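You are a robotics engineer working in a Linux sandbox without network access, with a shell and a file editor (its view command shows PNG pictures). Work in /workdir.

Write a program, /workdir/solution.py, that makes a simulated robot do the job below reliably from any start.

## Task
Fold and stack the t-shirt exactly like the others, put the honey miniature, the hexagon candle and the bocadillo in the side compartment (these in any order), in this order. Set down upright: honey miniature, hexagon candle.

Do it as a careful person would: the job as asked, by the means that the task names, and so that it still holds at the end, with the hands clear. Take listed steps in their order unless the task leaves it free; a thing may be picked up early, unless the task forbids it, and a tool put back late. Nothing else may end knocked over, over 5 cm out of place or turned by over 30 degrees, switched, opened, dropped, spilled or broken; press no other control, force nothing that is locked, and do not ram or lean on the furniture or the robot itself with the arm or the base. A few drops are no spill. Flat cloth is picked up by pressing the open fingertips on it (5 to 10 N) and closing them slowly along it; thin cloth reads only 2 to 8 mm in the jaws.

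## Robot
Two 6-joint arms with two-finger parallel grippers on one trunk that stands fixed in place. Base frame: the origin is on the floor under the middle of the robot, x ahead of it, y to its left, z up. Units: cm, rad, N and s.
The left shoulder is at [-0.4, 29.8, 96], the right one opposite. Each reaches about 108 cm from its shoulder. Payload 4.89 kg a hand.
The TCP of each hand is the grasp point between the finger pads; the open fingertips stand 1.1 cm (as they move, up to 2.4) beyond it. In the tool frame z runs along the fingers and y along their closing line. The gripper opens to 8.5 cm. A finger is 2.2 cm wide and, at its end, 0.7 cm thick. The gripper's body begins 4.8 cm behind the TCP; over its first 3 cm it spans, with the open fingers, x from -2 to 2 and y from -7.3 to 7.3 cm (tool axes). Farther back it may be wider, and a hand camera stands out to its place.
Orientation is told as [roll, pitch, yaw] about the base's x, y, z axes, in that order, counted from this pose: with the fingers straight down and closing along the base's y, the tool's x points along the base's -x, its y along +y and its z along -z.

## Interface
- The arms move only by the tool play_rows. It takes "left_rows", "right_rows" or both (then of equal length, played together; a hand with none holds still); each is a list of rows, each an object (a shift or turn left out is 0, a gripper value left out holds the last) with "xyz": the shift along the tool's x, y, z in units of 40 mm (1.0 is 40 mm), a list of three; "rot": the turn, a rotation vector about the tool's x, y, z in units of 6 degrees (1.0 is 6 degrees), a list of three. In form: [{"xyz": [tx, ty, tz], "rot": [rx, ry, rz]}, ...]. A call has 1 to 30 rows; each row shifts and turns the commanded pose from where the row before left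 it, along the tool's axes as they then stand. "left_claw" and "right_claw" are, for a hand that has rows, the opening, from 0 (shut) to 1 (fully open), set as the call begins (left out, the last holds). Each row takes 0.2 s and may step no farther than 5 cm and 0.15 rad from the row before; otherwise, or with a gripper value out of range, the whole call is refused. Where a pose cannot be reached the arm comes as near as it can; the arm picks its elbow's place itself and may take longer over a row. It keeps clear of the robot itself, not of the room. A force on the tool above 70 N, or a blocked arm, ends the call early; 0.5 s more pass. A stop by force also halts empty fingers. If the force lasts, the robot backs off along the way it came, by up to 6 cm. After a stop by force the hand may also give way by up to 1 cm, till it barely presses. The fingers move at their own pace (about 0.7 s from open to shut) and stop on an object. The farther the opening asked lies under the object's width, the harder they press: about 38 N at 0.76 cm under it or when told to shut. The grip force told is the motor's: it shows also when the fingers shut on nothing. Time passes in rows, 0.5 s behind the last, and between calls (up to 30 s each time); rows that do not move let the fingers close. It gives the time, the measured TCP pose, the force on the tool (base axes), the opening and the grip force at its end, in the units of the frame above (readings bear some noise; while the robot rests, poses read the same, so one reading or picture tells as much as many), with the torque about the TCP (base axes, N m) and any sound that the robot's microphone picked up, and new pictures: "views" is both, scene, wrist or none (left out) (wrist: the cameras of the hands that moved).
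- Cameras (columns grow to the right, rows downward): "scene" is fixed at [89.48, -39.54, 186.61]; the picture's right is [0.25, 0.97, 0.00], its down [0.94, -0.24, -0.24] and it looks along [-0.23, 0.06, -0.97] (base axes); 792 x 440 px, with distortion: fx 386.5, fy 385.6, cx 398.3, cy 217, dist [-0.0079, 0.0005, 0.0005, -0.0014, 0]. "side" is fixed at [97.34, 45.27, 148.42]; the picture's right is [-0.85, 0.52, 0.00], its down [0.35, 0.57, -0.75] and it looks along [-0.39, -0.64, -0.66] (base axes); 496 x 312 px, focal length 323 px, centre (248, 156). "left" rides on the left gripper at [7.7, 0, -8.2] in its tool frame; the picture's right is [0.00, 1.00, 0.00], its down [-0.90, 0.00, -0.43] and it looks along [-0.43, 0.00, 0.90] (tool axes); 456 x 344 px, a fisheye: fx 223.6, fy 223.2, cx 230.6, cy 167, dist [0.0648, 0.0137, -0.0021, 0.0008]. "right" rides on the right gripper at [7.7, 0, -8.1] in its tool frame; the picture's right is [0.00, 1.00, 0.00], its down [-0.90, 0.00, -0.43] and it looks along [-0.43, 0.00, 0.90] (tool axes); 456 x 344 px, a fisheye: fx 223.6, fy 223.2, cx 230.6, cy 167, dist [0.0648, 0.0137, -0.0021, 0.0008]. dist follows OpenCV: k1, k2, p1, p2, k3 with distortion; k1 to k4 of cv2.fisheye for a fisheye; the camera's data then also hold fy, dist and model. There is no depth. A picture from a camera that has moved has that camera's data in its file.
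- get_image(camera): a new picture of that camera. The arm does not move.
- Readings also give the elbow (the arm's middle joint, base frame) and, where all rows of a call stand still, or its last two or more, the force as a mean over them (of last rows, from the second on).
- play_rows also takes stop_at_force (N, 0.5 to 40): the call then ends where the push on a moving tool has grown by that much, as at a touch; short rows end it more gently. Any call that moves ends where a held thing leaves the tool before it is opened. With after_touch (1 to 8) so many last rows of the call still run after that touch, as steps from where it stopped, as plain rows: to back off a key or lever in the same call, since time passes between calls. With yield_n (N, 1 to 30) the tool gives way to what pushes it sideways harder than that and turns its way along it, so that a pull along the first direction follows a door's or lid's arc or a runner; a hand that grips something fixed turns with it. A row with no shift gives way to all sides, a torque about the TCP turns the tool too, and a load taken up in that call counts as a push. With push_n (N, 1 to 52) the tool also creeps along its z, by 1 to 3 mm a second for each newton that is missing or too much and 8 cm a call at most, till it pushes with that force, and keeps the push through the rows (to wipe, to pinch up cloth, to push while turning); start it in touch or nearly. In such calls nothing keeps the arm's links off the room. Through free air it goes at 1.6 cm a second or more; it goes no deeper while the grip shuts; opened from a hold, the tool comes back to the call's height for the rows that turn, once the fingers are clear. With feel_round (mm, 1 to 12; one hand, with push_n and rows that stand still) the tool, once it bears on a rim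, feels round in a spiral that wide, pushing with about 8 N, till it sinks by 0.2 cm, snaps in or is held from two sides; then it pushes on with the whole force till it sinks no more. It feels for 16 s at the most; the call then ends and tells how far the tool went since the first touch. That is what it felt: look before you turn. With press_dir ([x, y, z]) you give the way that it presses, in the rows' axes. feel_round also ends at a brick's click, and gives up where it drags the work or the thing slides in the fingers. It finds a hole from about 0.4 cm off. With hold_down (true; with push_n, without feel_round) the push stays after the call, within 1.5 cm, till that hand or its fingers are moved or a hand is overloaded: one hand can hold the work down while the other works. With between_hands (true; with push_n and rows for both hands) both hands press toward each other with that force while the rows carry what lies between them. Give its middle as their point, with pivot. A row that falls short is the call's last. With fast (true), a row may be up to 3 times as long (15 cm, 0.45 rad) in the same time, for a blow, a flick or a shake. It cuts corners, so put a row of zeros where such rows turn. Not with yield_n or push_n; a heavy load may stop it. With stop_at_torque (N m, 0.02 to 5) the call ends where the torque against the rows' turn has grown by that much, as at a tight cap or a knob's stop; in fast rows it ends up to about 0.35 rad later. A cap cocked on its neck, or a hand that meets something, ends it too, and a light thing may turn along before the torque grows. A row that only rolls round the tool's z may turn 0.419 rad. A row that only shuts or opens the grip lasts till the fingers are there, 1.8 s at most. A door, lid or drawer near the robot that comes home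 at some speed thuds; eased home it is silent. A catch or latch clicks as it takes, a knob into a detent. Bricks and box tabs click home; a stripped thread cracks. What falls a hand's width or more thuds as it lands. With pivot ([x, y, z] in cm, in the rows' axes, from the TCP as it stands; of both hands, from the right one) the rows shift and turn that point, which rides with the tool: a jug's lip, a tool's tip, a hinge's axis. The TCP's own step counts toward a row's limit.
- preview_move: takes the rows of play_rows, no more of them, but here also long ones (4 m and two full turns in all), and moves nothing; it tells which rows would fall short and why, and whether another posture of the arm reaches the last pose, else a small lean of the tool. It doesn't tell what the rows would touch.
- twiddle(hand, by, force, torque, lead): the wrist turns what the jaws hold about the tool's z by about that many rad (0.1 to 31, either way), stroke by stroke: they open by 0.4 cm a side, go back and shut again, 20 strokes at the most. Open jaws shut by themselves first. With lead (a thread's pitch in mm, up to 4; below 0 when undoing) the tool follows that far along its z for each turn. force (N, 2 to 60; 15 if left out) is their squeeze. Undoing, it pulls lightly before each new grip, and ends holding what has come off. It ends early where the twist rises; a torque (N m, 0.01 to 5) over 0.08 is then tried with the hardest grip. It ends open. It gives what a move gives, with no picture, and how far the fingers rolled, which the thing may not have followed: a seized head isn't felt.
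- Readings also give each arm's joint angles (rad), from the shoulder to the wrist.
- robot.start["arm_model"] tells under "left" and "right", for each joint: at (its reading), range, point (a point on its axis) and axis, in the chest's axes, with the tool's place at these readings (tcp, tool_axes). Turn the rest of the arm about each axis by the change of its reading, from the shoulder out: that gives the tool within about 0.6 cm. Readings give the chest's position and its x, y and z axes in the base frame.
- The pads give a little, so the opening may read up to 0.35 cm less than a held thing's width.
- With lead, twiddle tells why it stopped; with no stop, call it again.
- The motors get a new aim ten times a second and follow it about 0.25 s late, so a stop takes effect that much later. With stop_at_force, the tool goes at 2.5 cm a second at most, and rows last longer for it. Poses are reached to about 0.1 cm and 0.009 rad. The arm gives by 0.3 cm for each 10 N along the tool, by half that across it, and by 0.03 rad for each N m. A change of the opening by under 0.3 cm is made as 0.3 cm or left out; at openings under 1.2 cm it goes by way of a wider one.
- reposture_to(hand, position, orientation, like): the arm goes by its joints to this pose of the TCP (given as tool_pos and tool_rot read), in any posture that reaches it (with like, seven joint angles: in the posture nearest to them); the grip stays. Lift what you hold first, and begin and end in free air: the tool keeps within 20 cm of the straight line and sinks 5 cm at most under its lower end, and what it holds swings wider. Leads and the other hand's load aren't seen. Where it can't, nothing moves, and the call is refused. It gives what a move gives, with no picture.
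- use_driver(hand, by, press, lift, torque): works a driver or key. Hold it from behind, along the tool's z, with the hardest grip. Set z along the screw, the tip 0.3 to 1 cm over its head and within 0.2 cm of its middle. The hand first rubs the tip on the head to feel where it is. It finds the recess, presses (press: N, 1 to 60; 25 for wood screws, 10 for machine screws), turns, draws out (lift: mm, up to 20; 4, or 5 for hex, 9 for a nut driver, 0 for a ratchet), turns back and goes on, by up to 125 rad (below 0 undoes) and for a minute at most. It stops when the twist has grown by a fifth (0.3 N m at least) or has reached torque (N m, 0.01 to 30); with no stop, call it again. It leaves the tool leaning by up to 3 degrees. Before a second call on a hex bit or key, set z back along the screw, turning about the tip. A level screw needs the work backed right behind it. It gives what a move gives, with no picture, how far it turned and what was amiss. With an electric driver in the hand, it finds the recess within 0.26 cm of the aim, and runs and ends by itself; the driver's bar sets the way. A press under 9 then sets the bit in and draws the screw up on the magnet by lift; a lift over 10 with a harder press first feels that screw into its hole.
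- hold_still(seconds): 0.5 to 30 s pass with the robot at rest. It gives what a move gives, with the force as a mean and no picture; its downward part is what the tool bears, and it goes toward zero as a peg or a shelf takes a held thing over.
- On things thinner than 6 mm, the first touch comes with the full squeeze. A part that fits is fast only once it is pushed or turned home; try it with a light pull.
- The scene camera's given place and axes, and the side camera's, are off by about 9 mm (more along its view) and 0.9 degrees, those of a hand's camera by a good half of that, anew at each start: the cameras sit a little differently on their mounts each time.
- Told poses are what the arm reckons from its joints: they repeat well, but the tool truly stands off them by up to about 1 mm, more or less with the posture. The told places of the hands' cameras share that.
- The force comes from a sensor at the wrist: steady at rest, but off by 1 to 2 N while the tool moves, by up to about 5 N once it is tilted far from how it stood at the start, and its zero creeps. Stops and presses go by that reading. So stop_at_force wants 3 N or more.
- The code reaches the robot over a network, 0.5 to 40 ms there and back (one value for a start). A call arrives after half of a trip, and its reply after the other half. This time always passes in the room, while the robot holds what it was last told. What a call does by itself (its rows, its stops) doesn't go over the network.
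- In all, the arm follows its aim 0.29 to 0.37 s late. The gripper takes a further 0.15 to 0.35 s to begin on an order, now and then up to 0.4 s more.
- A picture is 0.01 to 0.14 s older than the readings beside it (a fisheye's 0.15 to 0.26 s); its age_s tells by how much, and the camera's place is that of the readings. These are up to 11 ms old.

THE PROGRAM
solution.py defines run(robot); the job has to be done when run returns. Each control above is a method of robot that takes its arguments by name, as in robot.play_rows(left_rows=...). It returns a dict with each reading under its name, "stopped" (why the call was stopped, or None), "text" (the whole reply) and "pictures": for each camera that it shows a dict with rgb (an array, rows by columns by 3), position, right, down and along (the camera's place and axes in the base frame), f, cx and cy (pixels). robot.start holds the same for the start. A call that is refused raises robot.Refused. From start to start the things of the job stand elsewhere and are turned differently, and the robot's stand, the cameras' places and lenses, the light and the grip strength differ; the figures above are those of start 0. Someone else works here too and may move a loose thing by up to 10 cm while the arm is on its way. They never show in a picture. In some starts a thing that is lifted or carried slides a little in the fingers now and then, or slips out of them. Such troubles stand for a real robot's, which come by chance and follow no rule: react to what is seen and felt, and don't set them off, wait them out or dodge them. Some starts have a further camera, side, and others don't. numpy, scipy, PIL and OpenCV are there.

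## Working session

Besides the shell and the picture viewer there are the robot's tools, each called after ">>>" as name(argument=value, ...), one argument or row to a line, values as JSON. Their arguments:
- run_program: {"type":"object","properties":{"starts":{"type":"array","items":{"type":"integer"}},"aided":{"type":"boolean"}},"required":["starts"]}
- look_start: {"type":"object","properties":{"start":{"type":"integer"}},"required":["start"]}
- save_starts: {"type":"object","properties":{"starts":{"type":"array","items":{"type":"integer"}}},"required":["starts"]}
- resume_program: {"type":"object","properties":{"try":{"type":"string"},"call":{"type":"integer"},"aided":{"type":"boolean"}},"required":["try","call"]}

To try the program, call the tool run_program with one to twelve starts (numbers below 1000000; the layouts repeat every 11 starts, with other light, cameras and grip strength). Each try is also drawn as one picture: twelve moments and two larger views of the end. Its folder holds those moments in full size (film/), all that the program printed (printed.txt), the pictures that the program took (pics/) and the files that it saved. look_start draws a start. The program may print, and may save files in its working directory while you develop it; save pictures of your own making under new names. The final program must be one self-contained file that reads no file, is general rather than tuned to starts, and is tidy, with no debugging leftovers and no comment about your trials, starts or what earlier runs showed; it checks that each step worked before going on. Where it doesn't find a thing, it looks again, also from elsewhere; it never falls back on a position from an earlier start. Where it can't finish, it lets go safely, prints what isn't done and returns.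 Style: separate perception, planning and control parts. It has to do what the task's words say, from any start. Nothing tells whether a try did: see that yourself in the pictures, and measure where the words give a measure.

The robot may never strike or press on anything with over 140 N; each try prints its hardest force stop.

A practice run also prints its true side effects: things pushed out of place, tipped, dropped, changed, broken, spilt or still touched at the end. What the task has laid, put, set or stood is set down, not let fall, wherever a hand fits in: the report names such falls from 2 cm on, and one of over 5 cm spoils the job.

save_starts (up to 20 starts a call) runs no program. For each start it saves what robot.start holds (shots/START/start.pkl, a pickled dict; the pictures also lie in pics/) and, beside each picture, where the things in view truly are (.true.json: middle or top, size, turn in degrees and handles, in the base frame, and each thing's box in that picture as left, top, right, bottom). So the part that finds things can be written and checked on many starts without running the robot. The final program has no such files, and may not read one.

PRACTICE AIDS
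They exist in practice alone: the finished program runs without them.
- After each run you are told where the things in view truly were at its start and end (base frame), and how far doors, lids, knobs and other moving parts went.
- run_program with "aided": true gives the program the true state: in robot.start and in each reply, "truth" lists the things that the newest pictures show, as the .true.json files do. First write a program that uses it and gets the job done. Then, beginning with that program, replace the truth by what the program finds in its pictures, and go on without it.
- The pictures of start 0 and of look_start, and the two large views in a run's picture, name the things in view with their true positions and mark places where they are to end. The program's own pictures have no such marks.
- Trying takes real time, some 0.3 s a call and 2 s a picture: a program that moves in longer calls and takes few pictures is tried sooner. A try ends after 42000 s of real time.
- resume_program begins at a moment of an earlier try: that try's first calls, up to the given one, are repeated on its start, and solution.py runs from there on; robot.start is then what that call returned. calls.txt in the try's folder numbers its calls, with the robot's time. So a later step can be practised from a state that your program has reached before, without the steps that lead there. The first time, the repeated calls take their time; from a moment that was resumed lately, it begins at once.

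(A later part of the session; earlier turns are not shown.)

```bash
cd /workdir/dev; cat src/50_shirt_eyes.py src/55_gift_eyes.py src/70_control.py
```

```text
def spot_loose_cloth(cameras, table, pile):
    """Rough place of the shirt wherever it lies on the table beside the pile, or None."""
    votes = 0
    for camera in cameras:
        view = PlanView(camera, BASE_FRAME, ROOM_BOX, TABLE_Z + 3, 1.0)
        offset = np.linalg.norm(view.grid - camera.position[:2], axis=-1)
        steepness = np.cos(np.arctan2(offset, camera.position[2] - TABLE_Z))
        votes = votes + view.opened(view.yellowness > CLOTH_YELLOW, 3) * steepness ** 3
    free = (outside(table, view.grid) < 8) & (outside(pile(PILE_BOX), view.grid) > 5)
    votes = view.blur(votes * free, 5)
    return view.grid.reshape(-1, 2)[votes.argmax()] if votes.max() > 0.15 else None


def cloth_footprint(cameras, near, pile):
    """Outline of the loose cloth near a place, as far as all pictures agree that it covers the table; or None."""
    cloth, seen = True, False
    for camera in cameras:
        view = PlanView(camera, Frame(near, np.pi / 2), (-42, 42, -42, 42), TABLE_Z + 0.4, 0.25)
        hidden = ~view.seen | (view.warmth < 0.25)
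        cloth = cloth & (cloth_mask(view) | hidden | (view.brightness > GLARE))
        seen = seen | ~hidden
    places = view.frame(view.grid)
    blobs = view.blobs(view.opened(cloth & seen & (outside(pile(PILE_BOX), places) > 2), 0.6), 60)
    if not blobs:
        return None
    blob = min(blobs, key=lambda b: np.linalg.norm(view.grid[b], axis=1).min())
    return Footprint(places[blob].mean(0), places[blob & ~ndimage.binary_erosion(blob)])


def hanging_cloth(cameras, grip):
    """Points of the shirt that hangs from a grip: what looks like cloth from every side."""
    cell = 0.4
    across, heights = np.arange(-16, 16, cell), np.arange(-10, 30, cell)
    points = np.r_[grip[:2], CATCH_Z] + np.stack(np.meshgrid(across, across, heights, indexing="ij"), -1)
    solid = np.ones(points.shape[:3], bool)
    for camera in cameras:
        red, green, blue = np.moveaxis(camera.colours(), -1, 0)
        level = camera.rgb[..., :2].min(-1)
        cloth = (2 * green - red - blue > 0.25) & ((green - red < 0.03) | (level > 140)) | (level > 190)    # lit cloth washes out
        cloth = ndimage.binary_closing(ndimage.binary_opening(cloth, np.ones((3, 3))), np.ones((3, 3)))
        pixels = camera.project(points[solid])
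        solid[solid] = ndimage.map_coordinates(cloth.astype(np.uint8), pixels.T[::-1], order=0) > 0
    labels, count = ndimage.label(solid, np.ones((3, 3, 3)))
    if count == 0:
        return None
    cloth = points[labels == np.bincount(labels[solid]).argmax()]
    return cloth if len(cloth) * cell ** 3 > 8 else None


def lowest_point(cloth, grip):
    """The lowest tip of hanging cloth. From a sleeve's very end the other sleeve hangs as low as the hem, but nearer."""
    if grip[2] - cloth[:, 2].min() > 46:
        cloth = cloth[np.linalg.norm((cloth - cloth[(cloth[:, 2] - 0.2 * cloth[:, 0]).argmin()])[:, :2], axis=1) < 5]
    bottom = cloth[cloth[:, 2] < cloth[:, 2].min() + 0.9]
    lowest = bottom[bottom[:, 2] < bottom[:, 2].min() + 0.1]
    seed = lowest[np.linalg.norm(lowest - np.median(lowest, 0), axis=1).argmin()]
    return np.r_[bottom[np.linalg.norm(bottom - seed, axis=1) < 2.5, :2].mean(0), seed[2]]


def fit_collar(camera, expected, pile):
    """Frame of a shirt laid out near the expected one, by its shoulder line; its misfit; and whether it lies face up."""
    view = PlanView(camera, expected.moved(y=42), (-36, 36, -36, 24), TABLE_Z + 0.3, 0.2)
    cloth = view.opened(cloth_mask(view), 0.4)
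    gap = view.signed_distance(cloth)
    xs = np.r_[np.arange(-17, 17.1, 1.0), np.arange(-7, 7.1, 1.0)]
    edge = np.c_[xs, top_edge(xs) - 42]
    body = np.array([(x, y) for x in (-12, -6, 0, 6, 12) for y in (-5, -11)] + [(0, -17)])

    def cost(placements):
        return (np.minimum(np.abs(view.sample(gap, placed(edge, placements))), 1.5).mean(1)
                + np.clip(view.sample(gap, placed(body, placements)) + 1, 0, 3).mean(1))

    best, misfit = best_placement(cost, (0, 0, 0), (12, 12, 0.64), (0.8, 0.8, 0.08))
    shirt, places = view.frame.moved(*best).moved(y=-42), view.frame(view.grid)
    chest = (shirt if misfit < GOOD_COLLAR else expected)((0, CHEST_Y))
    near = (np.linalg.norm(places - chest, axis=-1) < 11) & (outside(pile(PILE_BOX), places) > 0)
    logo = find_logo(view, cloth & near)
    return shirt, misfit, logo is not None and distance(view.frame(logo), chest) < 7


def judge_fold(camera, pile, top):
    """How far the cloth sticks out past the pile's edges, and how far its logo lies from the one beneath."""
    view = PlanView(camera, pile, (-24, 24, -24, 24), top + 1.5, 0.2)
    cloth = view.opened(cloth_mask(view), 0.4)
    blobs = view.blobs(cloth, 200)
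    logo = logo_point(camera, pile(LOGO_AT), top + 2.5)
    if not blobs or logo is None:
        return np.inf, np.inf
    return float((np.abs(view.grid[blobs[0]]) - PILE_HALF).max()), distance(logo, pile(LOGO_AT))


def glints(view):
    """Where a view is nearly white, as the label and the highlights on the side of the jar are."""
    return (view.brightness > 5.3) & (view.warmth < 0.6)


def gift_sightings(camera, sign):
    """Places of small yellow (sign +1) or red (-1) patches that stand out against wood or slate."""
    z = TABLE_Z + 4 + sign
    extent = 0.85 * (camera.position[2] - z)
    view = PlanView(camera, Frame(camera.position, np.pi / 2), (-extent, extent, -extent, extent), z, 0.25)
    mask = view.yellowness > 0.3 if sign > 0 else view.yellowness < -0.15
    mask = view.closed(mask | glints(view) & (view.signed_distance(mask) < 1.3), 0.5)
    return [view.frame(view.grid[blob].mean(0))
            for blob in view.blobs(view.opened(ndimage.binary_fill_holes(mask), 0.9), 5)
            if blob.sum() * view.cell ** 2 < 45
            and np.median(view.yellowness[np.abs(view.signed_distance(blob) - 1.1) < 0.4]) > -0.12]


def spot_gifts(cameras, table, pile):
    """Rough places of the gifts. Each must show in two pictures, since the lamp's glare hides some and feigns others."""
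    spots = []
    for sign in (1, -1):
        groups = []
        for place in (place for camera in cameras for place in gift_sightings(camera, sign)):
            if outside(table, place) < -1 and outside(pile(PILE_BOX), place) > 2.5:
                group = next((group for group in groups if distance(np.mean(group, 0), place) < 2.8), None)
                if group is None:
                    groups.append([place])
                else:
                    group.append(place)
        spots += [Spot(sign, np.mean(group, 0)) for group in sorted(groups, key=len, reverse=True) if len(group) > 1]
    return spots


def fit_gift(camera, sign, near):
    """The gift near a place, by its outline in a picture from straight above; or None."""
    fits = []
    for kind in GIFT_KINDS + (FALLEN,):
        if kind.sign != sign:
            continue
        view = PlanView(camera, Frame(near, np.pi / 2), (-8, 8, -8, 8), BOARD_Z + kind.height, 0.1)
        colour = np.clip(sign * (view.yellowness - 0.12), 0, 0.4)
        if kind is FALLEN:
            colour = np.maximum(colour, 0.3 * glints(view))
        points, normals = along_outline(kind.outline, 0.3)

        def cost(placements):
            inner, outer = (view.sample(colour, placed(points + normals * d, placements)) for d in (-0.22, 0.22))
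            return -(inner - outer).mean(1) / 0.4

        best, score = best_placement(cost, (0, 0, 0), (3, 3, kind.symmetry / 2), (0.25, 0.25, 0.13))
        fits.append(Gift(kind, view.frame(best[:2]), best[2], kind.favour - score))
    best = max(fits, key=lambda gift: gift.score)
    if best.kind is FALLEN:
        best = best._replace(angle=top_heading(camera, best))
    return best if best.score > 0.35 else None


def top_heading(camera, gift):
    """Which way the top of a fallen gift points: a lid is greener than honey, and a wick is a white speck."""
    view = PlanView(camera, Frame(gift.place, gift.angle), (-2, 2.01, -4, 4.01), TABLE_Z + 2.2, 0.1)
    across, along = np.moveaxis(view.grid, -1, 0)
    blue = view.brightness - view.warmth - view.greenness / 2
    speck = blue - np.maximum(np.roll(blue, 5, 0), np.roll(blue, -5, 0))

    def evidence(end):
        lid = view.greenness[(np.abs(across) < 1.5) & (np.abs(end * along - 2.1) < 0.4)].mean()
        return 7 * lid + speck[(np.abs(across) < 0.4) & (np.abs(end * along - 2.85) < 0.55)].max()

    return gift.angle + np.pi * (evidence(-1) > evidence(1))


# ======================================================================================
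# Control
# ======================================================================================

class Arms:
    """Moves of the two hands, and what they feel. A way is a dict of poses by hand."""

    def __init__(self, robot):
        self.robot = robot
        self.reading = robot.start
        self.aim = {hand: np.zeros(6) for hand in HANDS}
        self._take_stock(HANDS)

    def _take_stock(self, hands):
        for hand in hands:
            self.aim[hand] = pose_of(np.array(self.reading[hand + "_tool_pos"]), self.reading[hand + "_tool_rot"],
                                     self.aim[hand][3])

    def width(self, hand):
        return self.reading[hand + "_width"]

    def force(self, hand):
        return np.array(self.reading[hand + "_force"])

    def holds_cloth(self, hand):
        return 0.04 < self.width(hand) < THICKEST_CLOTH

    def span(self):
        return float(np.linalg.norm(self.aim["left"][:3] - self.aim["right"][:3]))

    def _play(self, rows, jaws, **options):
        """One call of rows; False if it ended early."""
        for hand in rows:
            options[hand + "_rows"] = rows[hand]
            if jaws is not None:
                options[hand + "_claw"] = float(np.clip(jaws / OPEN, 0, 1))
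        try:
            self.reading = self.robot.play_rows(**options)
            complete = not (self.reading["stopped"] or any(words in self.reading["text"] for words in ("short by", "would meet")))
        except self.robot.Refused:
            self.reading, complete = self.robot.hold_still(seconds=0.5), False
        if not complete:
            self._take_stock(rows)
        return complete

    def attempt(self, *ways, pace=PLAIN, jaws=None, rest=0, **options):
        """Go through the ways, then keep still for `rest` rows; False if the move ended early."""
        paths = {hand: np.pad(path, ((0, rest), (0, 0)), "edge") for hand, path in trajectory(self.aim, ways, pace).items()}
        if pace.step > 5 or pace.turn > 0.15:
            options["fast"] = True
        for first in range(0, len(next(iter(paths.values()))), 30):
            rows = {hand: rows_along(self.aim[hand], path[first:first + 30]) for hand, path in paths.items()}
            self.aim.update({hand: path[first:first + 30][-1] for hand, path in paths.items()})
            if not self._play(rows, jaws, **options):
                return False
        return True

    def go(self, *ways, **options):
        """Go through the ways; it is a setback if the hands end far from the last of them."""
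        if not self.attempt(*ways, **options):
            if any(np.linalg.norm(self.aim[hand][:3] - p[:3]) > 3 for hand, p in ways[-1].items()):
                raise Setback(self.reading["stopped"] or "an arm fell short of its aim")

    def move(self, hand, *poses, **options):
        self.go(*({hand: p} for p in poses), **options)

    def travel(self, way, rest=0):
        """Bring empty hands to a way, first up and clear of what stands on the table."""
        risen = {hand: self.aim[hand] + UP * max(0, min(p[2], TABLE_Z + 17) - self.aim[hand][2]) for hand, p in way.items()}
        self.attempt(risen, way, pace=BRISK, jaws=OPEN, rest=rest)

    def set_jaws(self, hands, width):
        for _ in range(2):
            if self._play({hand: [{}] for hand in hands}, width):
                break

    def let_go(self, hands, width, back, up):
        """Open just enough, draw the fingers out along themselves, and rise."""
        self.set_jaws(hands, width)
        drawn = {hand: self.aim[hand] - np.r_[tool_axes(self.aim[hand])[:, 2] * back, 0, 0, 0] for hand in hands}
        self.attempt(drawn, {hand: p + UP * up for hand, p in drawn.items()}, pace=Pace(6, 0.14, 1))

    def touch_down(self, hand, depth, force=3):
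        """Sink until something bears the hand; False if nothing does."""
        return not self.attempt({hand: self.aim[hand] - UP * depth}, pace=FEELING, stop_at_force=force)

    def _press(self, way, force):
        free = {hand: self.force(hand)[2] for hand in way}
        self.go(way)
        for _ in range(5):
            lacking = {hand: force - (self.force(hand)[2] - free[hand]) for hand in way}
            if max(lacking.values()) < 1:
                break
            self.go({hand: self.aim[hand] - UP * np.clip((lacking[hand] + 2) * 0.05, 0, 0.3) for hand in way})

    def pinch(self, way, width, force, farther, wanted=None, ease=0.0):
        """Press open fingertips on cloth and shut them, one hand after the other so that neither drags what lies beneath.

        The fingers grow longer as they shut; on a loose pile the hand eases up by as much.
        A hand that gets less than wanted spreads the cloth out again and tries farther in.
        """
        hands, wanted = list(way), wanted or dict.fromkeys(way, FIRM_CLOTH)
        self.go({hand: p + UP * 12 for hand, p in way.items()}, {hand: p + UP * 2 for hand, p in way.items()},
                pace=BRISK, jaws=width)
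        for tries_left in (2, 1, 0):
            self._press(way, force)
            for hand in way:
                if ease:
                    self.set_jaws([hand], width / 2)
                    self.go({hand: self.aim[hand] + UP * ease}, jaws=0, rest=4)
                else:
                    self.set_jaws([hand], 0)
            way = {hand: p + shift(farther[hand]) for hand, p in way.items() if self.width(hand) < wanted[hand]}
            if not way or not tries_left:
                break
            self.set_jaws(way, 1.5)
            if ease:
                self.go({hand: self.aim[hand] - UP * ease for hand in way}, jaws=width, rest=4)
            self.go({hand: self.aim[hand] + UP * 2.5 for hand in way})
            self.go({hand: p + UP * 2 for hand, p in way.items()}, jaws=width, rest=3)
        if not all(self.holds_cloth(hand) for hand in hands):
            self.let_go(hands, 2.5, 0, 10)
            raise Setback("a pinch did not get the cloth alone")

    def carry(self, *ways, **options):
        """Go through the ways with cloth in every hand that moves."""
        self.go(*ways, **options)
        if not all(self.holds_cloth(hand) for hand in ways[-1]):
            raise Setback("the cloth slipped out")

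    def stretch(self, most, step, tension):
        """Draw the hands apart until the cloth between them is taut."""
        apart = np.r_[unit(self.aim["left"][:3] - self.aim["right"][:3]), 0, 0, 0]
        slack = self.force("right") - self.force("left")
        for _ in range(round(most / step)):
            self.carry({hand: self.aim[hand] + apart * SIDE[hand] * step / 2 for hand in HANDS})
            if (self.force("right") - self.force("left") - slack) @ apart[:3] / 2 > tension:
                break

    def grasp(self, hand, width):
        """Close on a rigid thing of about this width, firmly but not hard; False if there is none."""
        for squeeze in (0.45, 0.8, 1.15):
            self.set_jaws([hand], width - squeeze)
            if self.reading[hand + "_grip_force"] > 12:
                return True
        return False
```

```bash
cd /workdir/dev; cat src/60_planning.py
```

```text
# ======================================================================================
# Planning
# ======================================================================================

def radial(hand, xy):
    """Heading from an arm's base to a place."""
    return azimuth(np.asarray(xy)[:2] - ARM_BASE[hand][:2])


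def radius(hand, points):
    return np.linalg.norm(np.asarray(points)[..., :2] - ARM_BASE[hand][:2], axis=-1)


def natural_yaw(hand, xy, yaw, period=2 * np.pi):
    """Of the yaws that serve equally well, the one that twists the wrist least."""
    return radial(hand, xy) + wrap(yaw - radial(hand, xy), period)


def arm_state(hand, p):
    """The reach that an arm has to spare at a pose, and its wrist's roll."""
    position, axes = tcp_of(p)
    wrist = position - 24.2 * axes[:, 2] - ARM_BASE[hand]
    plane = azimuth(wrist) + SIDE[hand] * np.arcsin(13.3 / max(np.hypot(*wrist[:2]), 14))
    normal = np.r_[heading(plane + np.pi / 2), 0]
    out = unit(np.cross(axes[:, 2], normal))
    spare = 81.6 - np.linalg.norm(wrist - 10 * out + SIDE[hand] * 13.3 * normal)
    return spare, np.arctan2(axes[:, 1] @ out, -axes[:, 0] @ out)


def within_reach(hand, p):
    """The same place of the fingertips, with as much more outward lean and as much less twist as the arm needs."""
    if arm_state(hand, p)[0] < 0.7:
        outward = np.r_[0, 0, 0, 0, heading(radial(hand, p))]
        low, high = 0.0, max(0.0, 1.15 + (p[2] - 96) / 100 - p[4:] @ outward[4:])
        for _ in range(9):
            middle = (low + high) / 2
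            low, high = (low, middle) if arm_state(hand, p + outward * middle)[0] >= 0.7 else (middle, high)
        p = p + outward * high
    twist = p[3] - radial(hand, p)
    roll = wrap(arm_state(hand, p)[1] + twist) - twist
    return p + np.r_[0, 0, 0, roll - np.clip(roll, -2.95, 2.95), 0, 0]


def pinch_pose(hand, xy, z, yaw, width, lean=0.0, play=1.3):
    """Both open fingertips on a surface at height z, as near to the wished yaw and lean as the arm can."""
    options = [(turn, tilt) for turn in np.arange(-play, play + 0.01, 0.1) for tilt in np.arange(-0.8, 0.81, 0.1)]
    for turn, tilt in sorted(options, key=lambda o: o[0] ** 2 + 2 * (o[1] - lean) ** 2):
        lift = 1.1 * abs(np.sin(tilt)) - finger_retreat(width) * np.cos(tilt)
        p = pose(xy, z + lift, natural_yaw(hand, xy, yaw + turn), tilt)
        spare, roll = arm_state(hand, p)
        if spare > 1 and abs(roll) < 2.8 and arm_state(hand, p + 4 * UP)[0] > 1:
            return p
    return None


def camera_pose(hand, xy, z, turn=0.0, back=0.0, side=0.0, lean=0.0):
    """Fingertips at height z with the camera `back` short of straight above a place; from afar it leans to see it."""
    yaw = radial(hand, xy) + turn
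    tips = Frame(xy, yaw)((side, CAMERA_MOUNT[0] - back))
    outward, excess = heading(radial(hand, tips)), radius(hand, tips) - np.clip(radius(hand, tips), 36, 98)
    p = pose(tips - excess * outward, z, yaw, lean)
    p[4:] += outward * np.arctan2(max(excess, 0), z - TABLE_Z + 6)
    return p


def hang_pose(hand, length):
    xy = (68, SIDE[hand] * 20)
    return pose(xy, CATCH_Z + length, -SIDE[hand] * 0.3, 1.25, radial(hand, xy))


def side_view(hand, top, turn, away):
    """A pose from which a hand sees the lower end of the shirt that hangs from `top`."""
    yaw = 1.1 * radial(hand, top) + SIDE[hand] * turn
    return pose(top[:2] + (2, 0) - away * heading(yaw), CATCH_Z + 0.5, yaw, 1.05)


def cloth_hold(hand, point, lean):
    """A pose for holding one end of a line of cloth between the hands."""
    return pose(point, point[2], radial(hand, point) - SIDE[hand] * 0.5, lean)


def swing(aims, middle, across, span, slopes, leans):
    """Ways that turn the slack line between the hands about its middle, which travels to a new place."""
    start, ways = (aims["left"][:3] + aims["right"][:3]) / 2, []
    for share, slope, lean in zip(np.linspace(0, 1, len(slopes) + 1)[1:], slopes, leans):
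        half = span / 2 * np.r_[across * np.cos(slope), np.sin(slope)]
        ways.append({hand: cloth_hold(hand, start + (middle - start) * share + SIDE[hand] * half, lean) for hand in HANDS})
    return ways


def trajectory(aims, ways, pace):
    """For each hand that the ways name, its poses row by row. The hands pass each way together."""
    hands = [hand for hand in HANDS if any(hand in way for way in ways)]
    poses, times, last = {hand: [aims[hand]] for hand in hands}, [0.0], dict(aims)
    for way in ways:
        change = {hand: way.get(hand, last[hand]) - last[hand] for hand in hands}
        parts = 1 + int(max(np.linalg.norm(c * [1, 1, 1, 10, 10, 10]) for c in change.values()) / 3)
        for share in np.arange(1, parts + 1) / parts:
            rows = 1e-6
            for hand in hands:
                poses[hand].append(within_reach(hand, last[hand] + change[hand] * share))
                step = poses[hand][-1] - poses[hand][-2]
                turn = abs(step[3]) + np.linalg.norm(step[4:])
                rows = max(rows, (np.linalg.norm(step[:3]) + TIP * np.linalg.norm(step[4:])) / pace.step, turn / pace.turn)
            times.append(times[-1] + rows)
        last.update(way)
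    ticks = np.linspace(0, times[-1], int(np.ceil(times[-1])) + 1)
    window = np.ones(int(np.ceil(pace.smooth)))
    window[[0, -1]] -= (len(window) - pace.smooth) / 2

    def rounded(values):
        padded = np.pad(np.interp(ticks, times, values), len(window) - 1, "edge")
        return np.convolve(padded, window / window.sum(), "valid")[1:]

    return {hand: np.apply_along_axis(rounded, 0, np.array(poses[hand])) for hand in hands}


def rows_along(start, poses):
    """The rows of play_rows that lead from a pose through others."""
    rows, (position, axes) = [], tcp_of(start)
    for next_position, next_axes in map(tcp_of, poses):
        rows.append({"xyz": (axes.T @ (next_position - position) / 4).tolist(),
                     "rot": (Rotation.from_matrix(axes.T @ next_axes).as_rotvec() / np.radians(6)).tolist()})
        position, axes = next_position, next_axes
    return rows


def crowding(*margins):
    """A cost that grows steeply as any margin runs out; margins are summed over their last axis."""
    return sum(np.exp(-np.clip(margin, -30, 30) / 1.5).sum(-1) for margin in margins)


def placements(xs, ys, headings):
    return np.stack(np.meshgrid(xs, ys, np.radians(headings) - np.pi / 2), -1).reshape(-1, 3)


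def seen_from(trials, points):
    """Points of the room in the axes of each of the placements."""
    offsets = np.asarray(points)[None] - trials[:, None, :2]
    cos, sin = np.cos(trials[:, 2:]), np.sin(trials[:, 2:])
    return np.stack([cos * offsets[..., 0] + sin * offsets[..., 1], cos * offsets[..., 1] - sin * offsets[..., 0]], -1)


class LaySites:
    """Places to lay the shirt out: its shoulders on bare table and within reach, its sweep clear of the gifts."""

    COLLAR = np.array([0.0, 41.0])
    SHOULDERS = [(-SHOULDER_X, 39.5), (SHOULDER_X, 39.5)]
    NECK = [(-7, 42), (0, 43), (7, 42)]
    CHEST = [(-20, 33), (-10, 33), (0, 33), (10, 33), (-3, 24), (10, 24)]
    BODY = [(15, 2), (24, 32), (-24, 32), (0, 14), (-15, 25)]
    SWEEP = np.array([(15, 2), (26, 33), (17.4, 42.7), (7.4, 47.2), (-3, 46.8), (-15, 40), (-25, 32)]) - COLLAR

    def __init__(self, table, gifts, drift):
        lying = Frame(-self.COLLAR, np.pi / 2).moved(*drift)
        trials = placements(np.arange(25, 105.0), np.arange(-80, 60.0), np.arange(180, 269, 4))
        cost = 0.3 * (trials[:, 2] - np.radians(135)) ** 2
        for hand, shoulder, farthest in zip(("right", "left"), lying(self.SHOULDERS), (104, 108)):
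            hold = DIAGONAL[hand] - self.COLLAR
            begin = hold + (LAY_RUN + 1) * heading(np.pi / 2 - HANG_SKEW)
            radii = radius(hand, placed(np.array([shoulder, hold, begin]), trials))
            cost += crowding((100, farthest, 110) - radii, radii[:, 2:] - 30)
        trials, cost = trials[cost < 3], cost[cost < 3]
        for points, margin in ((self.SHOULDERS, 3), (self.NECK, 0), (self.BODY, -5)):
            cost += crowding(-outside(table, placed(lying(points), trials)) - margin)
        if len(gifts):
            cost += crowding(outside(self.SWEEP, seen_from(trials, gifts)) - 4.2)
        best = np.argsort(cost)[:18000:3]
        self.trials, self.cost = trials[best], cost[best]
        self.points = placed(lying(self.SHOULDERS + self.NECK + self.CHEST), self.trials)

    def beside(self, hamper):
        """The frame in which to lay the shirt at the best site beside the hamper, and that site's cost."""
        gaps = (np.abs(hamper.local(self.points)) - np.array(HAMPER_SIZE) / 2).max(-1)
        cost = self.cost + crowding(gaps[:, :5] - (5.5, 5.5, 1, 1, 1)) + 0.15 * (gaps[:, 5:] < 0).sum(1)
        x, y, turn = self.trials[cost.argmin()]
        return Frame((x, y), turn + np.pi / 2).moved(*-self.COLLAR), float(cost.min())


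def pile_margin(hampers):
    """Reach to spare for folding on the pile, for each placement of the hamper."""
    left, *right = np.moveaxis(placed(np.array([(-17.2, -8.6), (5.3, 4.0), (-26, -12)]), hampers), 1, 0)
    return np.c_[107 - radius("left", left), (93, 98) - radius("right", right).T]


def as_placement(frame):
    return np.r_[frame.origin, frame.angle - np.pi / 2]


def hamper_route(start, goal, gifts):
    """Frames through which to slide the hamper so that it keeps clear of the gifts."""
    a, b = as_placement(start), as_placement(goal)
    b[2] = a[2] + wrap(b[2] - a[2])
    shares = np.linspace(0, 1, 12)[:, None]

    def path(via):
        return np.vstack([a + (via - a) * shares, via + (b - via) * shares[1:]])

    def cost(via):
        length = distance(a, via) + distance(via, b) + 10 * (abs(via[2] - a[2]) + abs(b[2] - via[2]))
        return length / 20 + (crowding(outside(HAMPER_BOX, seen_from(path(via), gifts)) - 6).max() if len(gifts) else 0)

    detours = np.stack(np.meshgrid(np.arange(-15, 16, 3), np.arange(-15, 16, 3), (-0.3, 0, 0.3)), -1).reshape(-1, 3)
    return [Frame(p[:2], p[2] + np.pi / 2) for p in path(min((a + b) / 2 + detours, key=cost))]


def working_place(hamper, table, gifts, sites):
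    """Where the hamper has to stand for both hands to fold on its pile, with room beside it to lay the shirt out."""
    here = as_placement(hamper)
    trials = placements(np.arange(45, 100, 2.5), np.arange(-30, 40, 2.5), np.arange(185, 236, 10))
    cost = crowding(pile_margin(trials), -outside(table, trials[:, None, :2]) - 11)
    cost += 0.03 * np.maximum(outside(table, placed(HAMPER_BOX, trials)), 0).sum(1)
    cost += 0.7 + np.linalg.norm(trials[:, :2] - here[:2], axis=1) / 150 + np.abs(wrap(trials[:, 2] - here[2])) / 4
    if len(gifts):
        cost += crowding(outside(HAMPER_BOX, seen_from(trials, gifts)) - 5.5)
    options = [(crowding(pile_margin(here[None]))[0], hamper)]
    options += [(cost[i], Frame(trials[i, :2], trials[i, 2] + np.pi / 2)) for i in np.argsort(cost)[:500]]
    return min(options, key=lambda option: option[0] + sites.beside(option[1])[1])[1]


def protruding_grip(footprint):
    """The point of a heap's outline that stands out most from the outline to either side."""
    offsets, angles = footprint.outline - footprint.middle, np.radians(np.arange(0, 360, 5))
    ahead, left, right = ((offsets @ heading(angles + turn)).max(0) for turn in (0, 0.87, -0.87))
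    outward = heading(angles[(2 * ahead - left - right).argmax()])
    return Grip(footprint.outline[(offsets @ outward).argmax()] - 1.2 * outward, -outward, False)


def sleeve_grip(footprint):
    """A dropped shirt's sleeves end at opposite ends of the heap; the one across from its point lays it face up."""
    across = protruding_grip(footprint).inward
    outward = heading(azimuth(across) - 0.4)
    tip = footprint.outline[(footprint.outline @ outward).argmax()]
    return Grip(Frame(tip, azimuth(outward))((0.2, -1.0)), -across, True)


def middle_grip(footprint):
    return Grip(footprint.middle, protruding_grip(footprint).inward, False)


def loose_pinch(grip, hamper):
    """The hand and the pose for a grip; none if it is out of reach or a wall of the hamper could get between the jaws."""
    gap = outside(hamper(HAMPER_BOX), grip.place)
    if gap > 3.2 or gap < -2.2 and hamper.local(grip.place)[0] < DIVIDER_X - 3:
        for hand in ("right", "left"):
            p = pinch_pose(hand, grip.place, TABLE_Z - 0.1, azimuth(-grip.inward), 4)
            if p is not None:
                return hand, p
    return None, None


def catch_pose(hand, cloth, tip, bite):
    """Level fingers round the lowest tip of the hanging shirt, from the side where least other cloth gets between."""
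    low = cloth[cloth[:, 2] < tip[2] + bite + 1.6]
    natural = 1.1 * radial(hand, tip)

    def cost(turn):
        across, ahead = Frame(tip, natural + turn).local(low).T
        foreign = (np.hypot(across, ahead) > 2.5) & (np.abs(across) < 5) & (ahead < 3.2)
        return 0.05 * foreign.sum() + abs(turn + SIDE[hand] * 0.4)

    yaw = natural + min(np.arange(-0.6, 0.51, 0.1) * SIDE[hand], key=cost)
    return pose(tip[:2] + 2.2 * heading(yaw), tip[2] + bite, yaw, np.pi / 2)


def shoulder_pinches(shirt, hamper):
    """For each hand, how far from the middle it pinches the shoulder line and its pose there; None if one can't."""
    pinches, width = {}, SHOULDER_JAWS
    for hand in HANDS:
        for clearance, x in product((2.8, 1.9), SHOULDER_X + np.array([0, -0.5, 0.5, -1, 1, -1.5, 1.5, -2, 2, -2.5, -3])):
            place = shirt((SIDE[hand] * x, top_edge(x) - SHOULDER_BITE + width / 2))
            if outside(hamper(HAMPER_BOX), place - shirt.y * width / 2) > clearance:
                p = pinch_pose(hand, place, TABLE_Z - 0.05, azimuth(-SIDE[hand] * shirt.x), width, 0.1)
                if p is not None:
                    pinches[hand] = x, p + np.r_[0, 0, 0.05 * width, 0, -0.1 * shirt.y]
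                    break
    return pinches if len(pinches) == 2 else None


def gift_yaw(hand, gift, neighbours, wished):
    """The yaw at which to take a gift: square to its sides, the fingers clear of its neighbours."""
    def cost(yaw):
        fingers = Frame(gift.place, yaw)([(-4, 0), (4, 0)])
        gaps = [np.linalg.norm(fingers - neighbour, axis=1) - 4 for neighbour in neighbours]
        return crowding(*gaps) + 0.1 * abs(yaw - wished)

    yaws = gift.angle + np.arange(0, np.pi - 0.01, gift.kind.symmetry or np.pi / 12)
    return min((natural_yaw(hand, gift.place, yaw, np.pi) for yaw in yaws), key=cost)


def low_route(start, goal, neighbours, pile):
    """A point through which to carry a gift just above the hamper's rim, past the pile and other gifts; and the cost."""
    vias = (start + goal) / 2 + np.stack(np.meshgrid(np.arange(-30, 31, 1.5), np.arange(-30, 31, 1.5)), -1).reshape(-1, 1, 2)
    shares = np.linspace(0.1, 1, 10)[:, None]
    paths = np.hstack([start + (vias - start) * shares, goal + (vias - goal) * shares])
    gaps = [outside(pile(PILE_BOX), paths) - 6] + [np.linalg.norm(paths - n, axis=-1) - 6 for n in neighbours]
    cost = (np.linalg.norm(vias - start, axis=-1) + np.linalg.norm(vias - goal, axis=-1))[:, 0]
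    cost += 8 * crowding(np.min(gaps, -1).T)
    return vias[cost.argmin(), 0], float(cost.min())


def standing_pose(hand, near, lean, table, hamper, obstacles):
    """A pose over bare table for a hand that leans far back, and so lies low over the stretch ahead of its fingertips."""
    def cost(p):
        swath = p[:2] + np.outer((0, 7, 14, 21), heading(p[3]))
        gaps = np.linalg.norm(swath - np.array(obstacles)[:, None], axis=-1).ravel()
        margins = (gaps - 10, outside(hamper(HAMPER_BOX), swath) - 8, -outside(table, swath[:1]) - 9,
                   np.r_[arm_state(hand, p)[0] - 3, radius(hand, p) - 42])
        return crowding(*margins) + distance(p, near) / 30

    places = [near + offset for offset in product(np.arange(-42, 43, 3), repeat=2) if outside(table, near + offset) < -6]
    return min((pose(place, TABLE_Z + 5.5, radial(hand, place) + turn, lean)
                for place in places for turn in (-1.6, -0.8, 0, 0.8, 1.6)), key=cost)
```

```bash
cd /workdir/dev; cat src/80_scene.py src/90_gifts.py
```

```text
# ======================================================================================
# The job
# ======================================================================================

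class Scene:
    """What the robot knows of the table, and the looks by which it learns it."""

    OVERLOOKS = ((44, 42, 0.2), (55, 20, -0.3), (35, 70, -0.4))
    # height, turn, back, side and lean of the views that calibrate a hand's camera
    CALIBRATION = ((95, -0.6, 30, 0, 0.7), (98, -2.7, 8, 0, 0), (112, -1.5, 14, 10, 0), (92, 0, 6, 10, 0),
                   (100, 1.5, 10, -8, 0), (112, 2.7, 14, 0, 0), (95, 0.6, 30, 0, 0.7), (112, 0, 16, 0, 0))

    def __init__(self, robot, arms):
        self.robot, self.arms = robot, arms
        self.errors = {}
        self.table = self.hamper = self.hamper_home = self.pile_z = self.pile_in_hamper = None
        self.gifts = []
        self.board = []             # places on the board that the gifts stand on

    @property
    def pile(self):
        return self.hamper.moved(*self.pile_in_hamper)

    @property
    def gift_places(self):
        return [spot.place for spot in self.gifts]

    def camera(self, name):
        return Camera(self.robot.get_image(camera=name)["pictures"][name], self.errors.get(name))

    def look(self, hand, xy, z, turn=0.0, back=0.0, side=0.0, lean=0.0):
        """A picture of a place from above. The other hand, if it is empty and near, makes room."""
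        way, other = {hand: camera_pose(hand, xy, z, turn, back, side, lean)}, OTHER[hand]
        if distance(self.arms.aim[other], xy) < 44 and not self.arms.holds_cloth(other):
            aside = xy[:2] + 45 * unit(ARM_BASE[other][:2] + (30, SIDE[other] * 20) - xy[:2])
            way[other] = pose(aside, 106, radial(other, xy), 0.3)
        self.arms.travel(way, rest=3)
        return self.camera(hand)

    def park(self, *hands):
        self.arms.travel({hand: pose((35, SIDE[hand] * 62), 112, 0) for hand in hands})

    def overlooks(self):
        """Pictures of the whole table from one vantage after another."""
        cameras = []
        for x, y, inward in self.OVERLOOKS:
            self.arms.travel({hand: pose((x, SIDE[hand] * y), 128, -SIDE[hand] * inward) for hand in HANDS}, rest=3)
            cameras += [self.camera(name) for name in self.robot.start["pictures"]]
            yield cameras

    def survey(self):
        """Find the pile, the hamper, the table and the gifts, and calibrate the hands' cameras on the way."""
        for cameras in self.overlooks():
            rough = spot_pile(cameras)
            close = rough is not None and self._measure_pile(rough)
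            self.table = find_table(cameras + close, rough) if close else None
            if self.table is not None:
                self.hamper_home = self.hamper
                self.gifts = spot_gifts(close, self.table, self.pile)
                self.find_gifts(self.nearest_hand(self.gift_places or [rough]), len(GIFT_KINDS))
                self.board = self.gift_places
                return True
        raise Setback("no pile of folded shirts in sight")

    def _measure_pile(self, rough):
        """Look at the pile's logo from all round with either hand; gives the pictures, or none if it is no pile."""
        logo, spread, cameras = np.r_[rough, TABLE_Z + 4.2], (5, 5, 0.25), []
        for hand in sorted(HANDS, key=lambda hand: radius(hand, rough)):
            self.park(OTHER[hand])
            pictures = [self.look(hand, logo, *view).picture for view in self.CALIBRATION]
            fit = calibrate(pictures, logo, spread)
            if fit is not None:
                (self.errors[hand], logo), spread = fit, 0.1
                cameras = [Camera(picture, fit[0]) for picture in pictures] + cameras
        if not cameras:
            return []
        pile, misfit = fit_pile(cameras[-1], logo)
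        self.hamper, _ = fit_hamper(cameras[-1], [pile.moved(4.7), pile.moved(-4.7, 0, np.pi)])
        self.pile_in_hamper = (*self.hamper.local(pile.origin), wrap(pile.angle - self.hamper.angle))
        self.pile_z = logo[2] + LOGO_DEPTH
        return cameras if misfit < 1 else []

    @staticmethod
    def nearest_hand(places):
        return min(HANDS, key=lambda hand: radius(hand, places).max())

    def follow_hamper(self, camera):
        """Take the hamper's place from a picture that plainly shows it elsewhere."""
        _, believed = fit_hamper(camera, [self.hamper], 0.5, 0.02)
        hamper, contrast = fit_hamper(camera, [self.hamper], 11, 0.4)
        if contrast > max(0.04, 1.25 * believed):
            self.hamper = hamper

    def find_gifts(self, hand, count, packed=()):
        """Look for so many loose gifts: where they were last seen, then all round the hamper."""
        areas = [np.mean(self.gift_places, 0)] if self.gifts else []
        areas += list(self.hamper([(0, 26), (24, 14), (-24, 14), (26, -14), (-26, -14), (0, -26)]))
        cameras = []
        for area in areas:
            if outside(self.table, area) < 5 and radius(hand, area) < 105:
                cameras += [self.look(hand, area, 106, 0, back, side) for back, side in ((11, 0), (3, -8), (3, 8))]
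                self.gifts = [spot for spot in spot_gifts(cameras, self.table, self.pile)
                              if all(distance(spot.place, place) > 3 for place in packed)]
                if len(self.gifts) >= count:
                    break

    def find_shirt(self):
        """The footprint of the loose shirt, seen from the near side and from above its far end."""
        for cameras in self.overlooks():
            rough = spot_loose_cloth(cameras, self.table, self.pile)
            if rough is not None:
                hand = "right" if radius("right", rough) < 110 else self.nearest_hand([rough])
                beyond = rough + 8 * heading(radial(hand, rough))
                views = [self.look(hand, rough, 108, back=16), self.look(hand, beyond, 95, -2.75, 8, 0, -0.45)]
                footprint = cloth_footprint(views, rough, self.pile)
                if footprint is not None:
                    return footprint
        raise Setback("no loose shirt in sight")


class HamperMover:
    """Slides the hamper by its end wall to where both hands can work in it, and back home."""

    HAND = "left"
    WALL = (HAMPER_SIZE[0] / 2 - 0.4, 3.5)      # between two of the gifts' places

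    def __init__(self, arms, scene):
        self.arms, self.scene = arms, scene

    def is_at(self, goal, tolerance):
        hamper = self.scene.hamper
        return distance(hamper.origin, goal.origin) < tolerance and abs(wrap(hamper.angle - goal.angle)) < tolerance / 20

    def bring(self, goal, tolerance):
        for _ in range(4):
            if self.is_at(goal, tolerance):
                return
            self._slide(hamper_route(self.scene.hamper, goal, self.scene.board + self.scene.gift_places))
            camera = self.scene.look(self.HAND, goal.origin, 112, back=16)
            self.scene.hamper, _ = fit_hamper(camera, [goal], 11, 0.5)
        if not self.is_at(goal, tolerance):
            raise Setback("the hamper would not slide")

    def bring_home(self):
        self.bring(self.scene.hamper_home, 3.5)
        return True

    def _slide(self, route):
        hand, arms = self.HAND, self.arms
        yaw = natural_yaw(hand, route[0](self.WALL), route[0].angle, np.pi)
        for lean in np.arange(0, 0.61, 0.05):
            poses = [pose(frame(self.WALL), RIM_Z - 1.8, yaw + frame.angle - route[0].angle, lean) for frame in route]
            if all(arm_state(hand, p)[0] > 1.5 for p in poses):
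                break
        if not arms.holds_cloth(OTHER[hand]):
            self.scene.park(OTHER[hand])
        arms.travel({hand: poses[0] + UP * 14})
        arms.move(hand, poses[0] + UP * 9, jaws=2.8, rest=3)
        arms.move(hand, poses[0] + UP * 3)
        if not arms.touch_down(hand, 3, 6):
            arms.set_jaws([hand], 0)
            if arms.width(hand) > 0.3:
                arms.attempt(*({hand: p} for p in poses[1:]), pace=SLIDING)
        arms.let_go([hand], 2.4, 0, 12)


class GiftPacker:
    """Carries the gifts into the side compartment, upright and no higher than its rim demands."""

    TRIES = 9
    SLOT_PITCH = 8.3

    def __init__(self, arms, scene):
        self.arms, self.scene = arms, scene
        self.packed = []

    def missing(self):
        names = [gift.kind.name for gift in self.packed]
        return [kind.name for kind in GIFT_KINDS if kind.name not in names] if len(names) < len(GIFT_KINDS) else []

    def slots(self):
        return self.scene.hamper([(COMPARTMENT_X, y) for y in (-self.SLOT_PITCH, 0, self.SLOT_PITCH)])

    def pack(self):
        scene = self.scene
        hand = scene.nearest_hand(scene.gift_places + list(self.slots()))
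        scene.park(OTHER[hand])
        unsure = True
        for _ in range(self.TRIES):
            taken = [gift.place for gift in self.packed]
            if unsure or not scene.gifts:
                scene.follow_hamper(scene.look(hand, scene.hamper.origin, 112, back=14))
                scene.find_gifts(hand, len(GIFT_KINDS) - len(taken), taken)
            if not scene.gifts:
                return
            try:
                self._pack_one(hand, taken)
                unsure = False
            except Setback as setback:
                print("Setback with a gift:", setback)
                self.arms.let_go([hand], min(self.arms.width(hand) + 1.5, OPEN), 0, 12)
                unsure = True
            if not self.missing():
                return

    def _pack_one(self, hand, taken):
        arms, scene = self.arms, self.scene
        free = [slot for slot in self.slots() if all(distance(slot, place) > 5.5 for place in taken)]
        if not free:
            raise Setback("no room in the compartment")
        slot = max(free, key=lambda slot: distance(slot, np.mean(scene.gift_places, 0)))

        def neighbours(spot):
            return taken + [other.place for other in scene.gifts if other is not spot]

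        spot = min(scene.gifts, key=lambda spot: low_route(spot.place, slot, neighbours(spot), scene.pile)[1])
        gift = self._inspect(hand, spot.sign, spot.place)
        if gift is None:
            raise Setback("it is not where it was seen")
        if gift.kind is FALLEN:
            stood = Spot(spot.sign, self._stand_up(hand, gift, neighbours(spot)))
            scene.gifts = [stood if other is spot else other for other in scene.gifts]
            return
        if not self._in_compartment(gift):
            self._carry(hand, gift, slot, neighbours(spot))
            gift = self._inspect(hand, spot.sign, slot)
            if gift is None or gift.kind is FALLEN or not self._in_compartment(gift):
                raise Setback("it does not stand in the compartment")
        scene.gifts = [other for other in scene.gifts if other is not spot]
        self.packed.append(gift)

    def _in_compartment(self, gift):
        x, y = self.scene.hamper.local(gift.place)
        return abs(x - COMPARTMENT_X) < 3 and abs(y) < HAMPER_SIZE[1] / 2 - 2.2

    def _inspect(self, hand, sign, place):
        for back, side in ((3, 0), (0, 4), (1, -4)):
            gift = fit_gift(self.scene.look(hand, place, 93, 0, back, side), sign, place)
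            if gift is not None:
                return gift
        return None

    def _carry(self, hand, gift, slot, neighbours):
        arms, scene, width = self.arms, self.scene, gift.kind.width
        over_foot = max(0.4, gift.kind.height - 3.4) - finger_retreat(width)
        final_yaw = natural_yaw(hand, slot, scene.hamper.angle, np.pi)
        yaw = gift_yaw(hand, gift, neighbours, final_yaw)
        grip = pose(gift.place, BOARD_Z + over_foot, yaw)
        arms.move(hand, grip + UP * 11, grip + UP * 6, pace=BRISK, jaws=width + 2.5)
        if arms.touch_down(hand, 6, 5) and arms.aim[hand][2] > grip[2] + 1:
            raise Setback("a finger came down on something")
        if not arms.grasp(hand, width):
            raise Setback("the jaws closed on nothing")
        via, _ = low_route(gift.place, slot, neighbours, scene.pile)
        z = RIM_Z + 1.1 + over_foot
        arms.move(hand, pose(gift.place, z, yaw), pose(via, z, final_yaw), pose(slot, z, final_yaw),
                  pose(slot, HAMPER_FLOOR_Z + 1.4 + over_foot, final_yaw), pace=CARRYING)
        if arms.reading[hand + "_grip_force"] < 5:
            raise Setback("it slipped out")
        arms.touch_down(hand, 2.4)
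        arms.let_go([hand], arms.width(hand) + 1.5, 0, 12)

    def _stand_up(self, hand, gift, neighbours):
        """Take a fallen gift with the fingers slanting toward its foot and swing it upright on bare table; gives its place."""
        arms, scene, slant = self.arms, self.scene, 0.35
        place = gift.place + 0.4 * heading(gift.angle)
        grip = pose(place, TABLE_Z - 0.6, natural_yaw(hand, place, gift.angle + np.pi), slant)
        stand = standing_pose(hand, place, slant - np.pi / 2, scene.table, scene.hamper, neighbours + scene.board)
        arms.move(hand, grip + UP * 18, grip + UP * 7, pace=BRISK, jaws=6.4)
        if arms.touch_down(hand, 7, 4) and arms.aim[hand][2] > BOARD_Z + 0.6:
            raise Setback("a finger came down on something")
        arms.move(hand, arms.aim[hand] + UP * 0.9)
        if not arms.grasp(hand, gift.kind.width) or arms.width(hand) > 4.5:
            raise Setback("the jaws did not get it alone")
        via, _ = low_route(place, stand[:2], neighbours, scene.pile)
        z = RIM_Z + 2.5
        arms.move(hand, pose(place, z, grip[3], slant), pose(via, z, stand[3]), pose(stand, z, stand[3]), stand, pace=CARRYING)
        arms.touch_down(hand, 4)
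        arms.let_go([hand], arms.width(hand) + 1.5, 7, 12)
        return stand[:2] + heading(stand[3])


def run(robot):
    def worked(step):
        try:
            return step()
        except (Setback, robot.Refused) as trouble:
            print("Stopped:", trouble)
            return False

    arms = Arms(robot)
    scene = Scene(robot, arms)
    mover, packer = HamperMover(arms, scene), GiftPacker(arms, scene)
    folded, at_home = False, True
    if worked(scene.survey):
        folder = ShirtFolder(arms, scene, mover)
        folded = worked(folder.fold)
        worked(folder.put_down)
        if folder.on_pile:
            worked(packer.pack)
        at_home = worked(mover.bring_home)
    worked(lambda: scene.park(*HANDS))
    undone = ["fold the t-shirt neatly onto its pile"] * (not folded) + ["bring the hamper back to its place"] * (not at_home)
    undone += [f"put the {name} in the side compartment" for name in packer.missing()]
    print("Not done: " + "; ".join(undone) if undone else "Done.")
```

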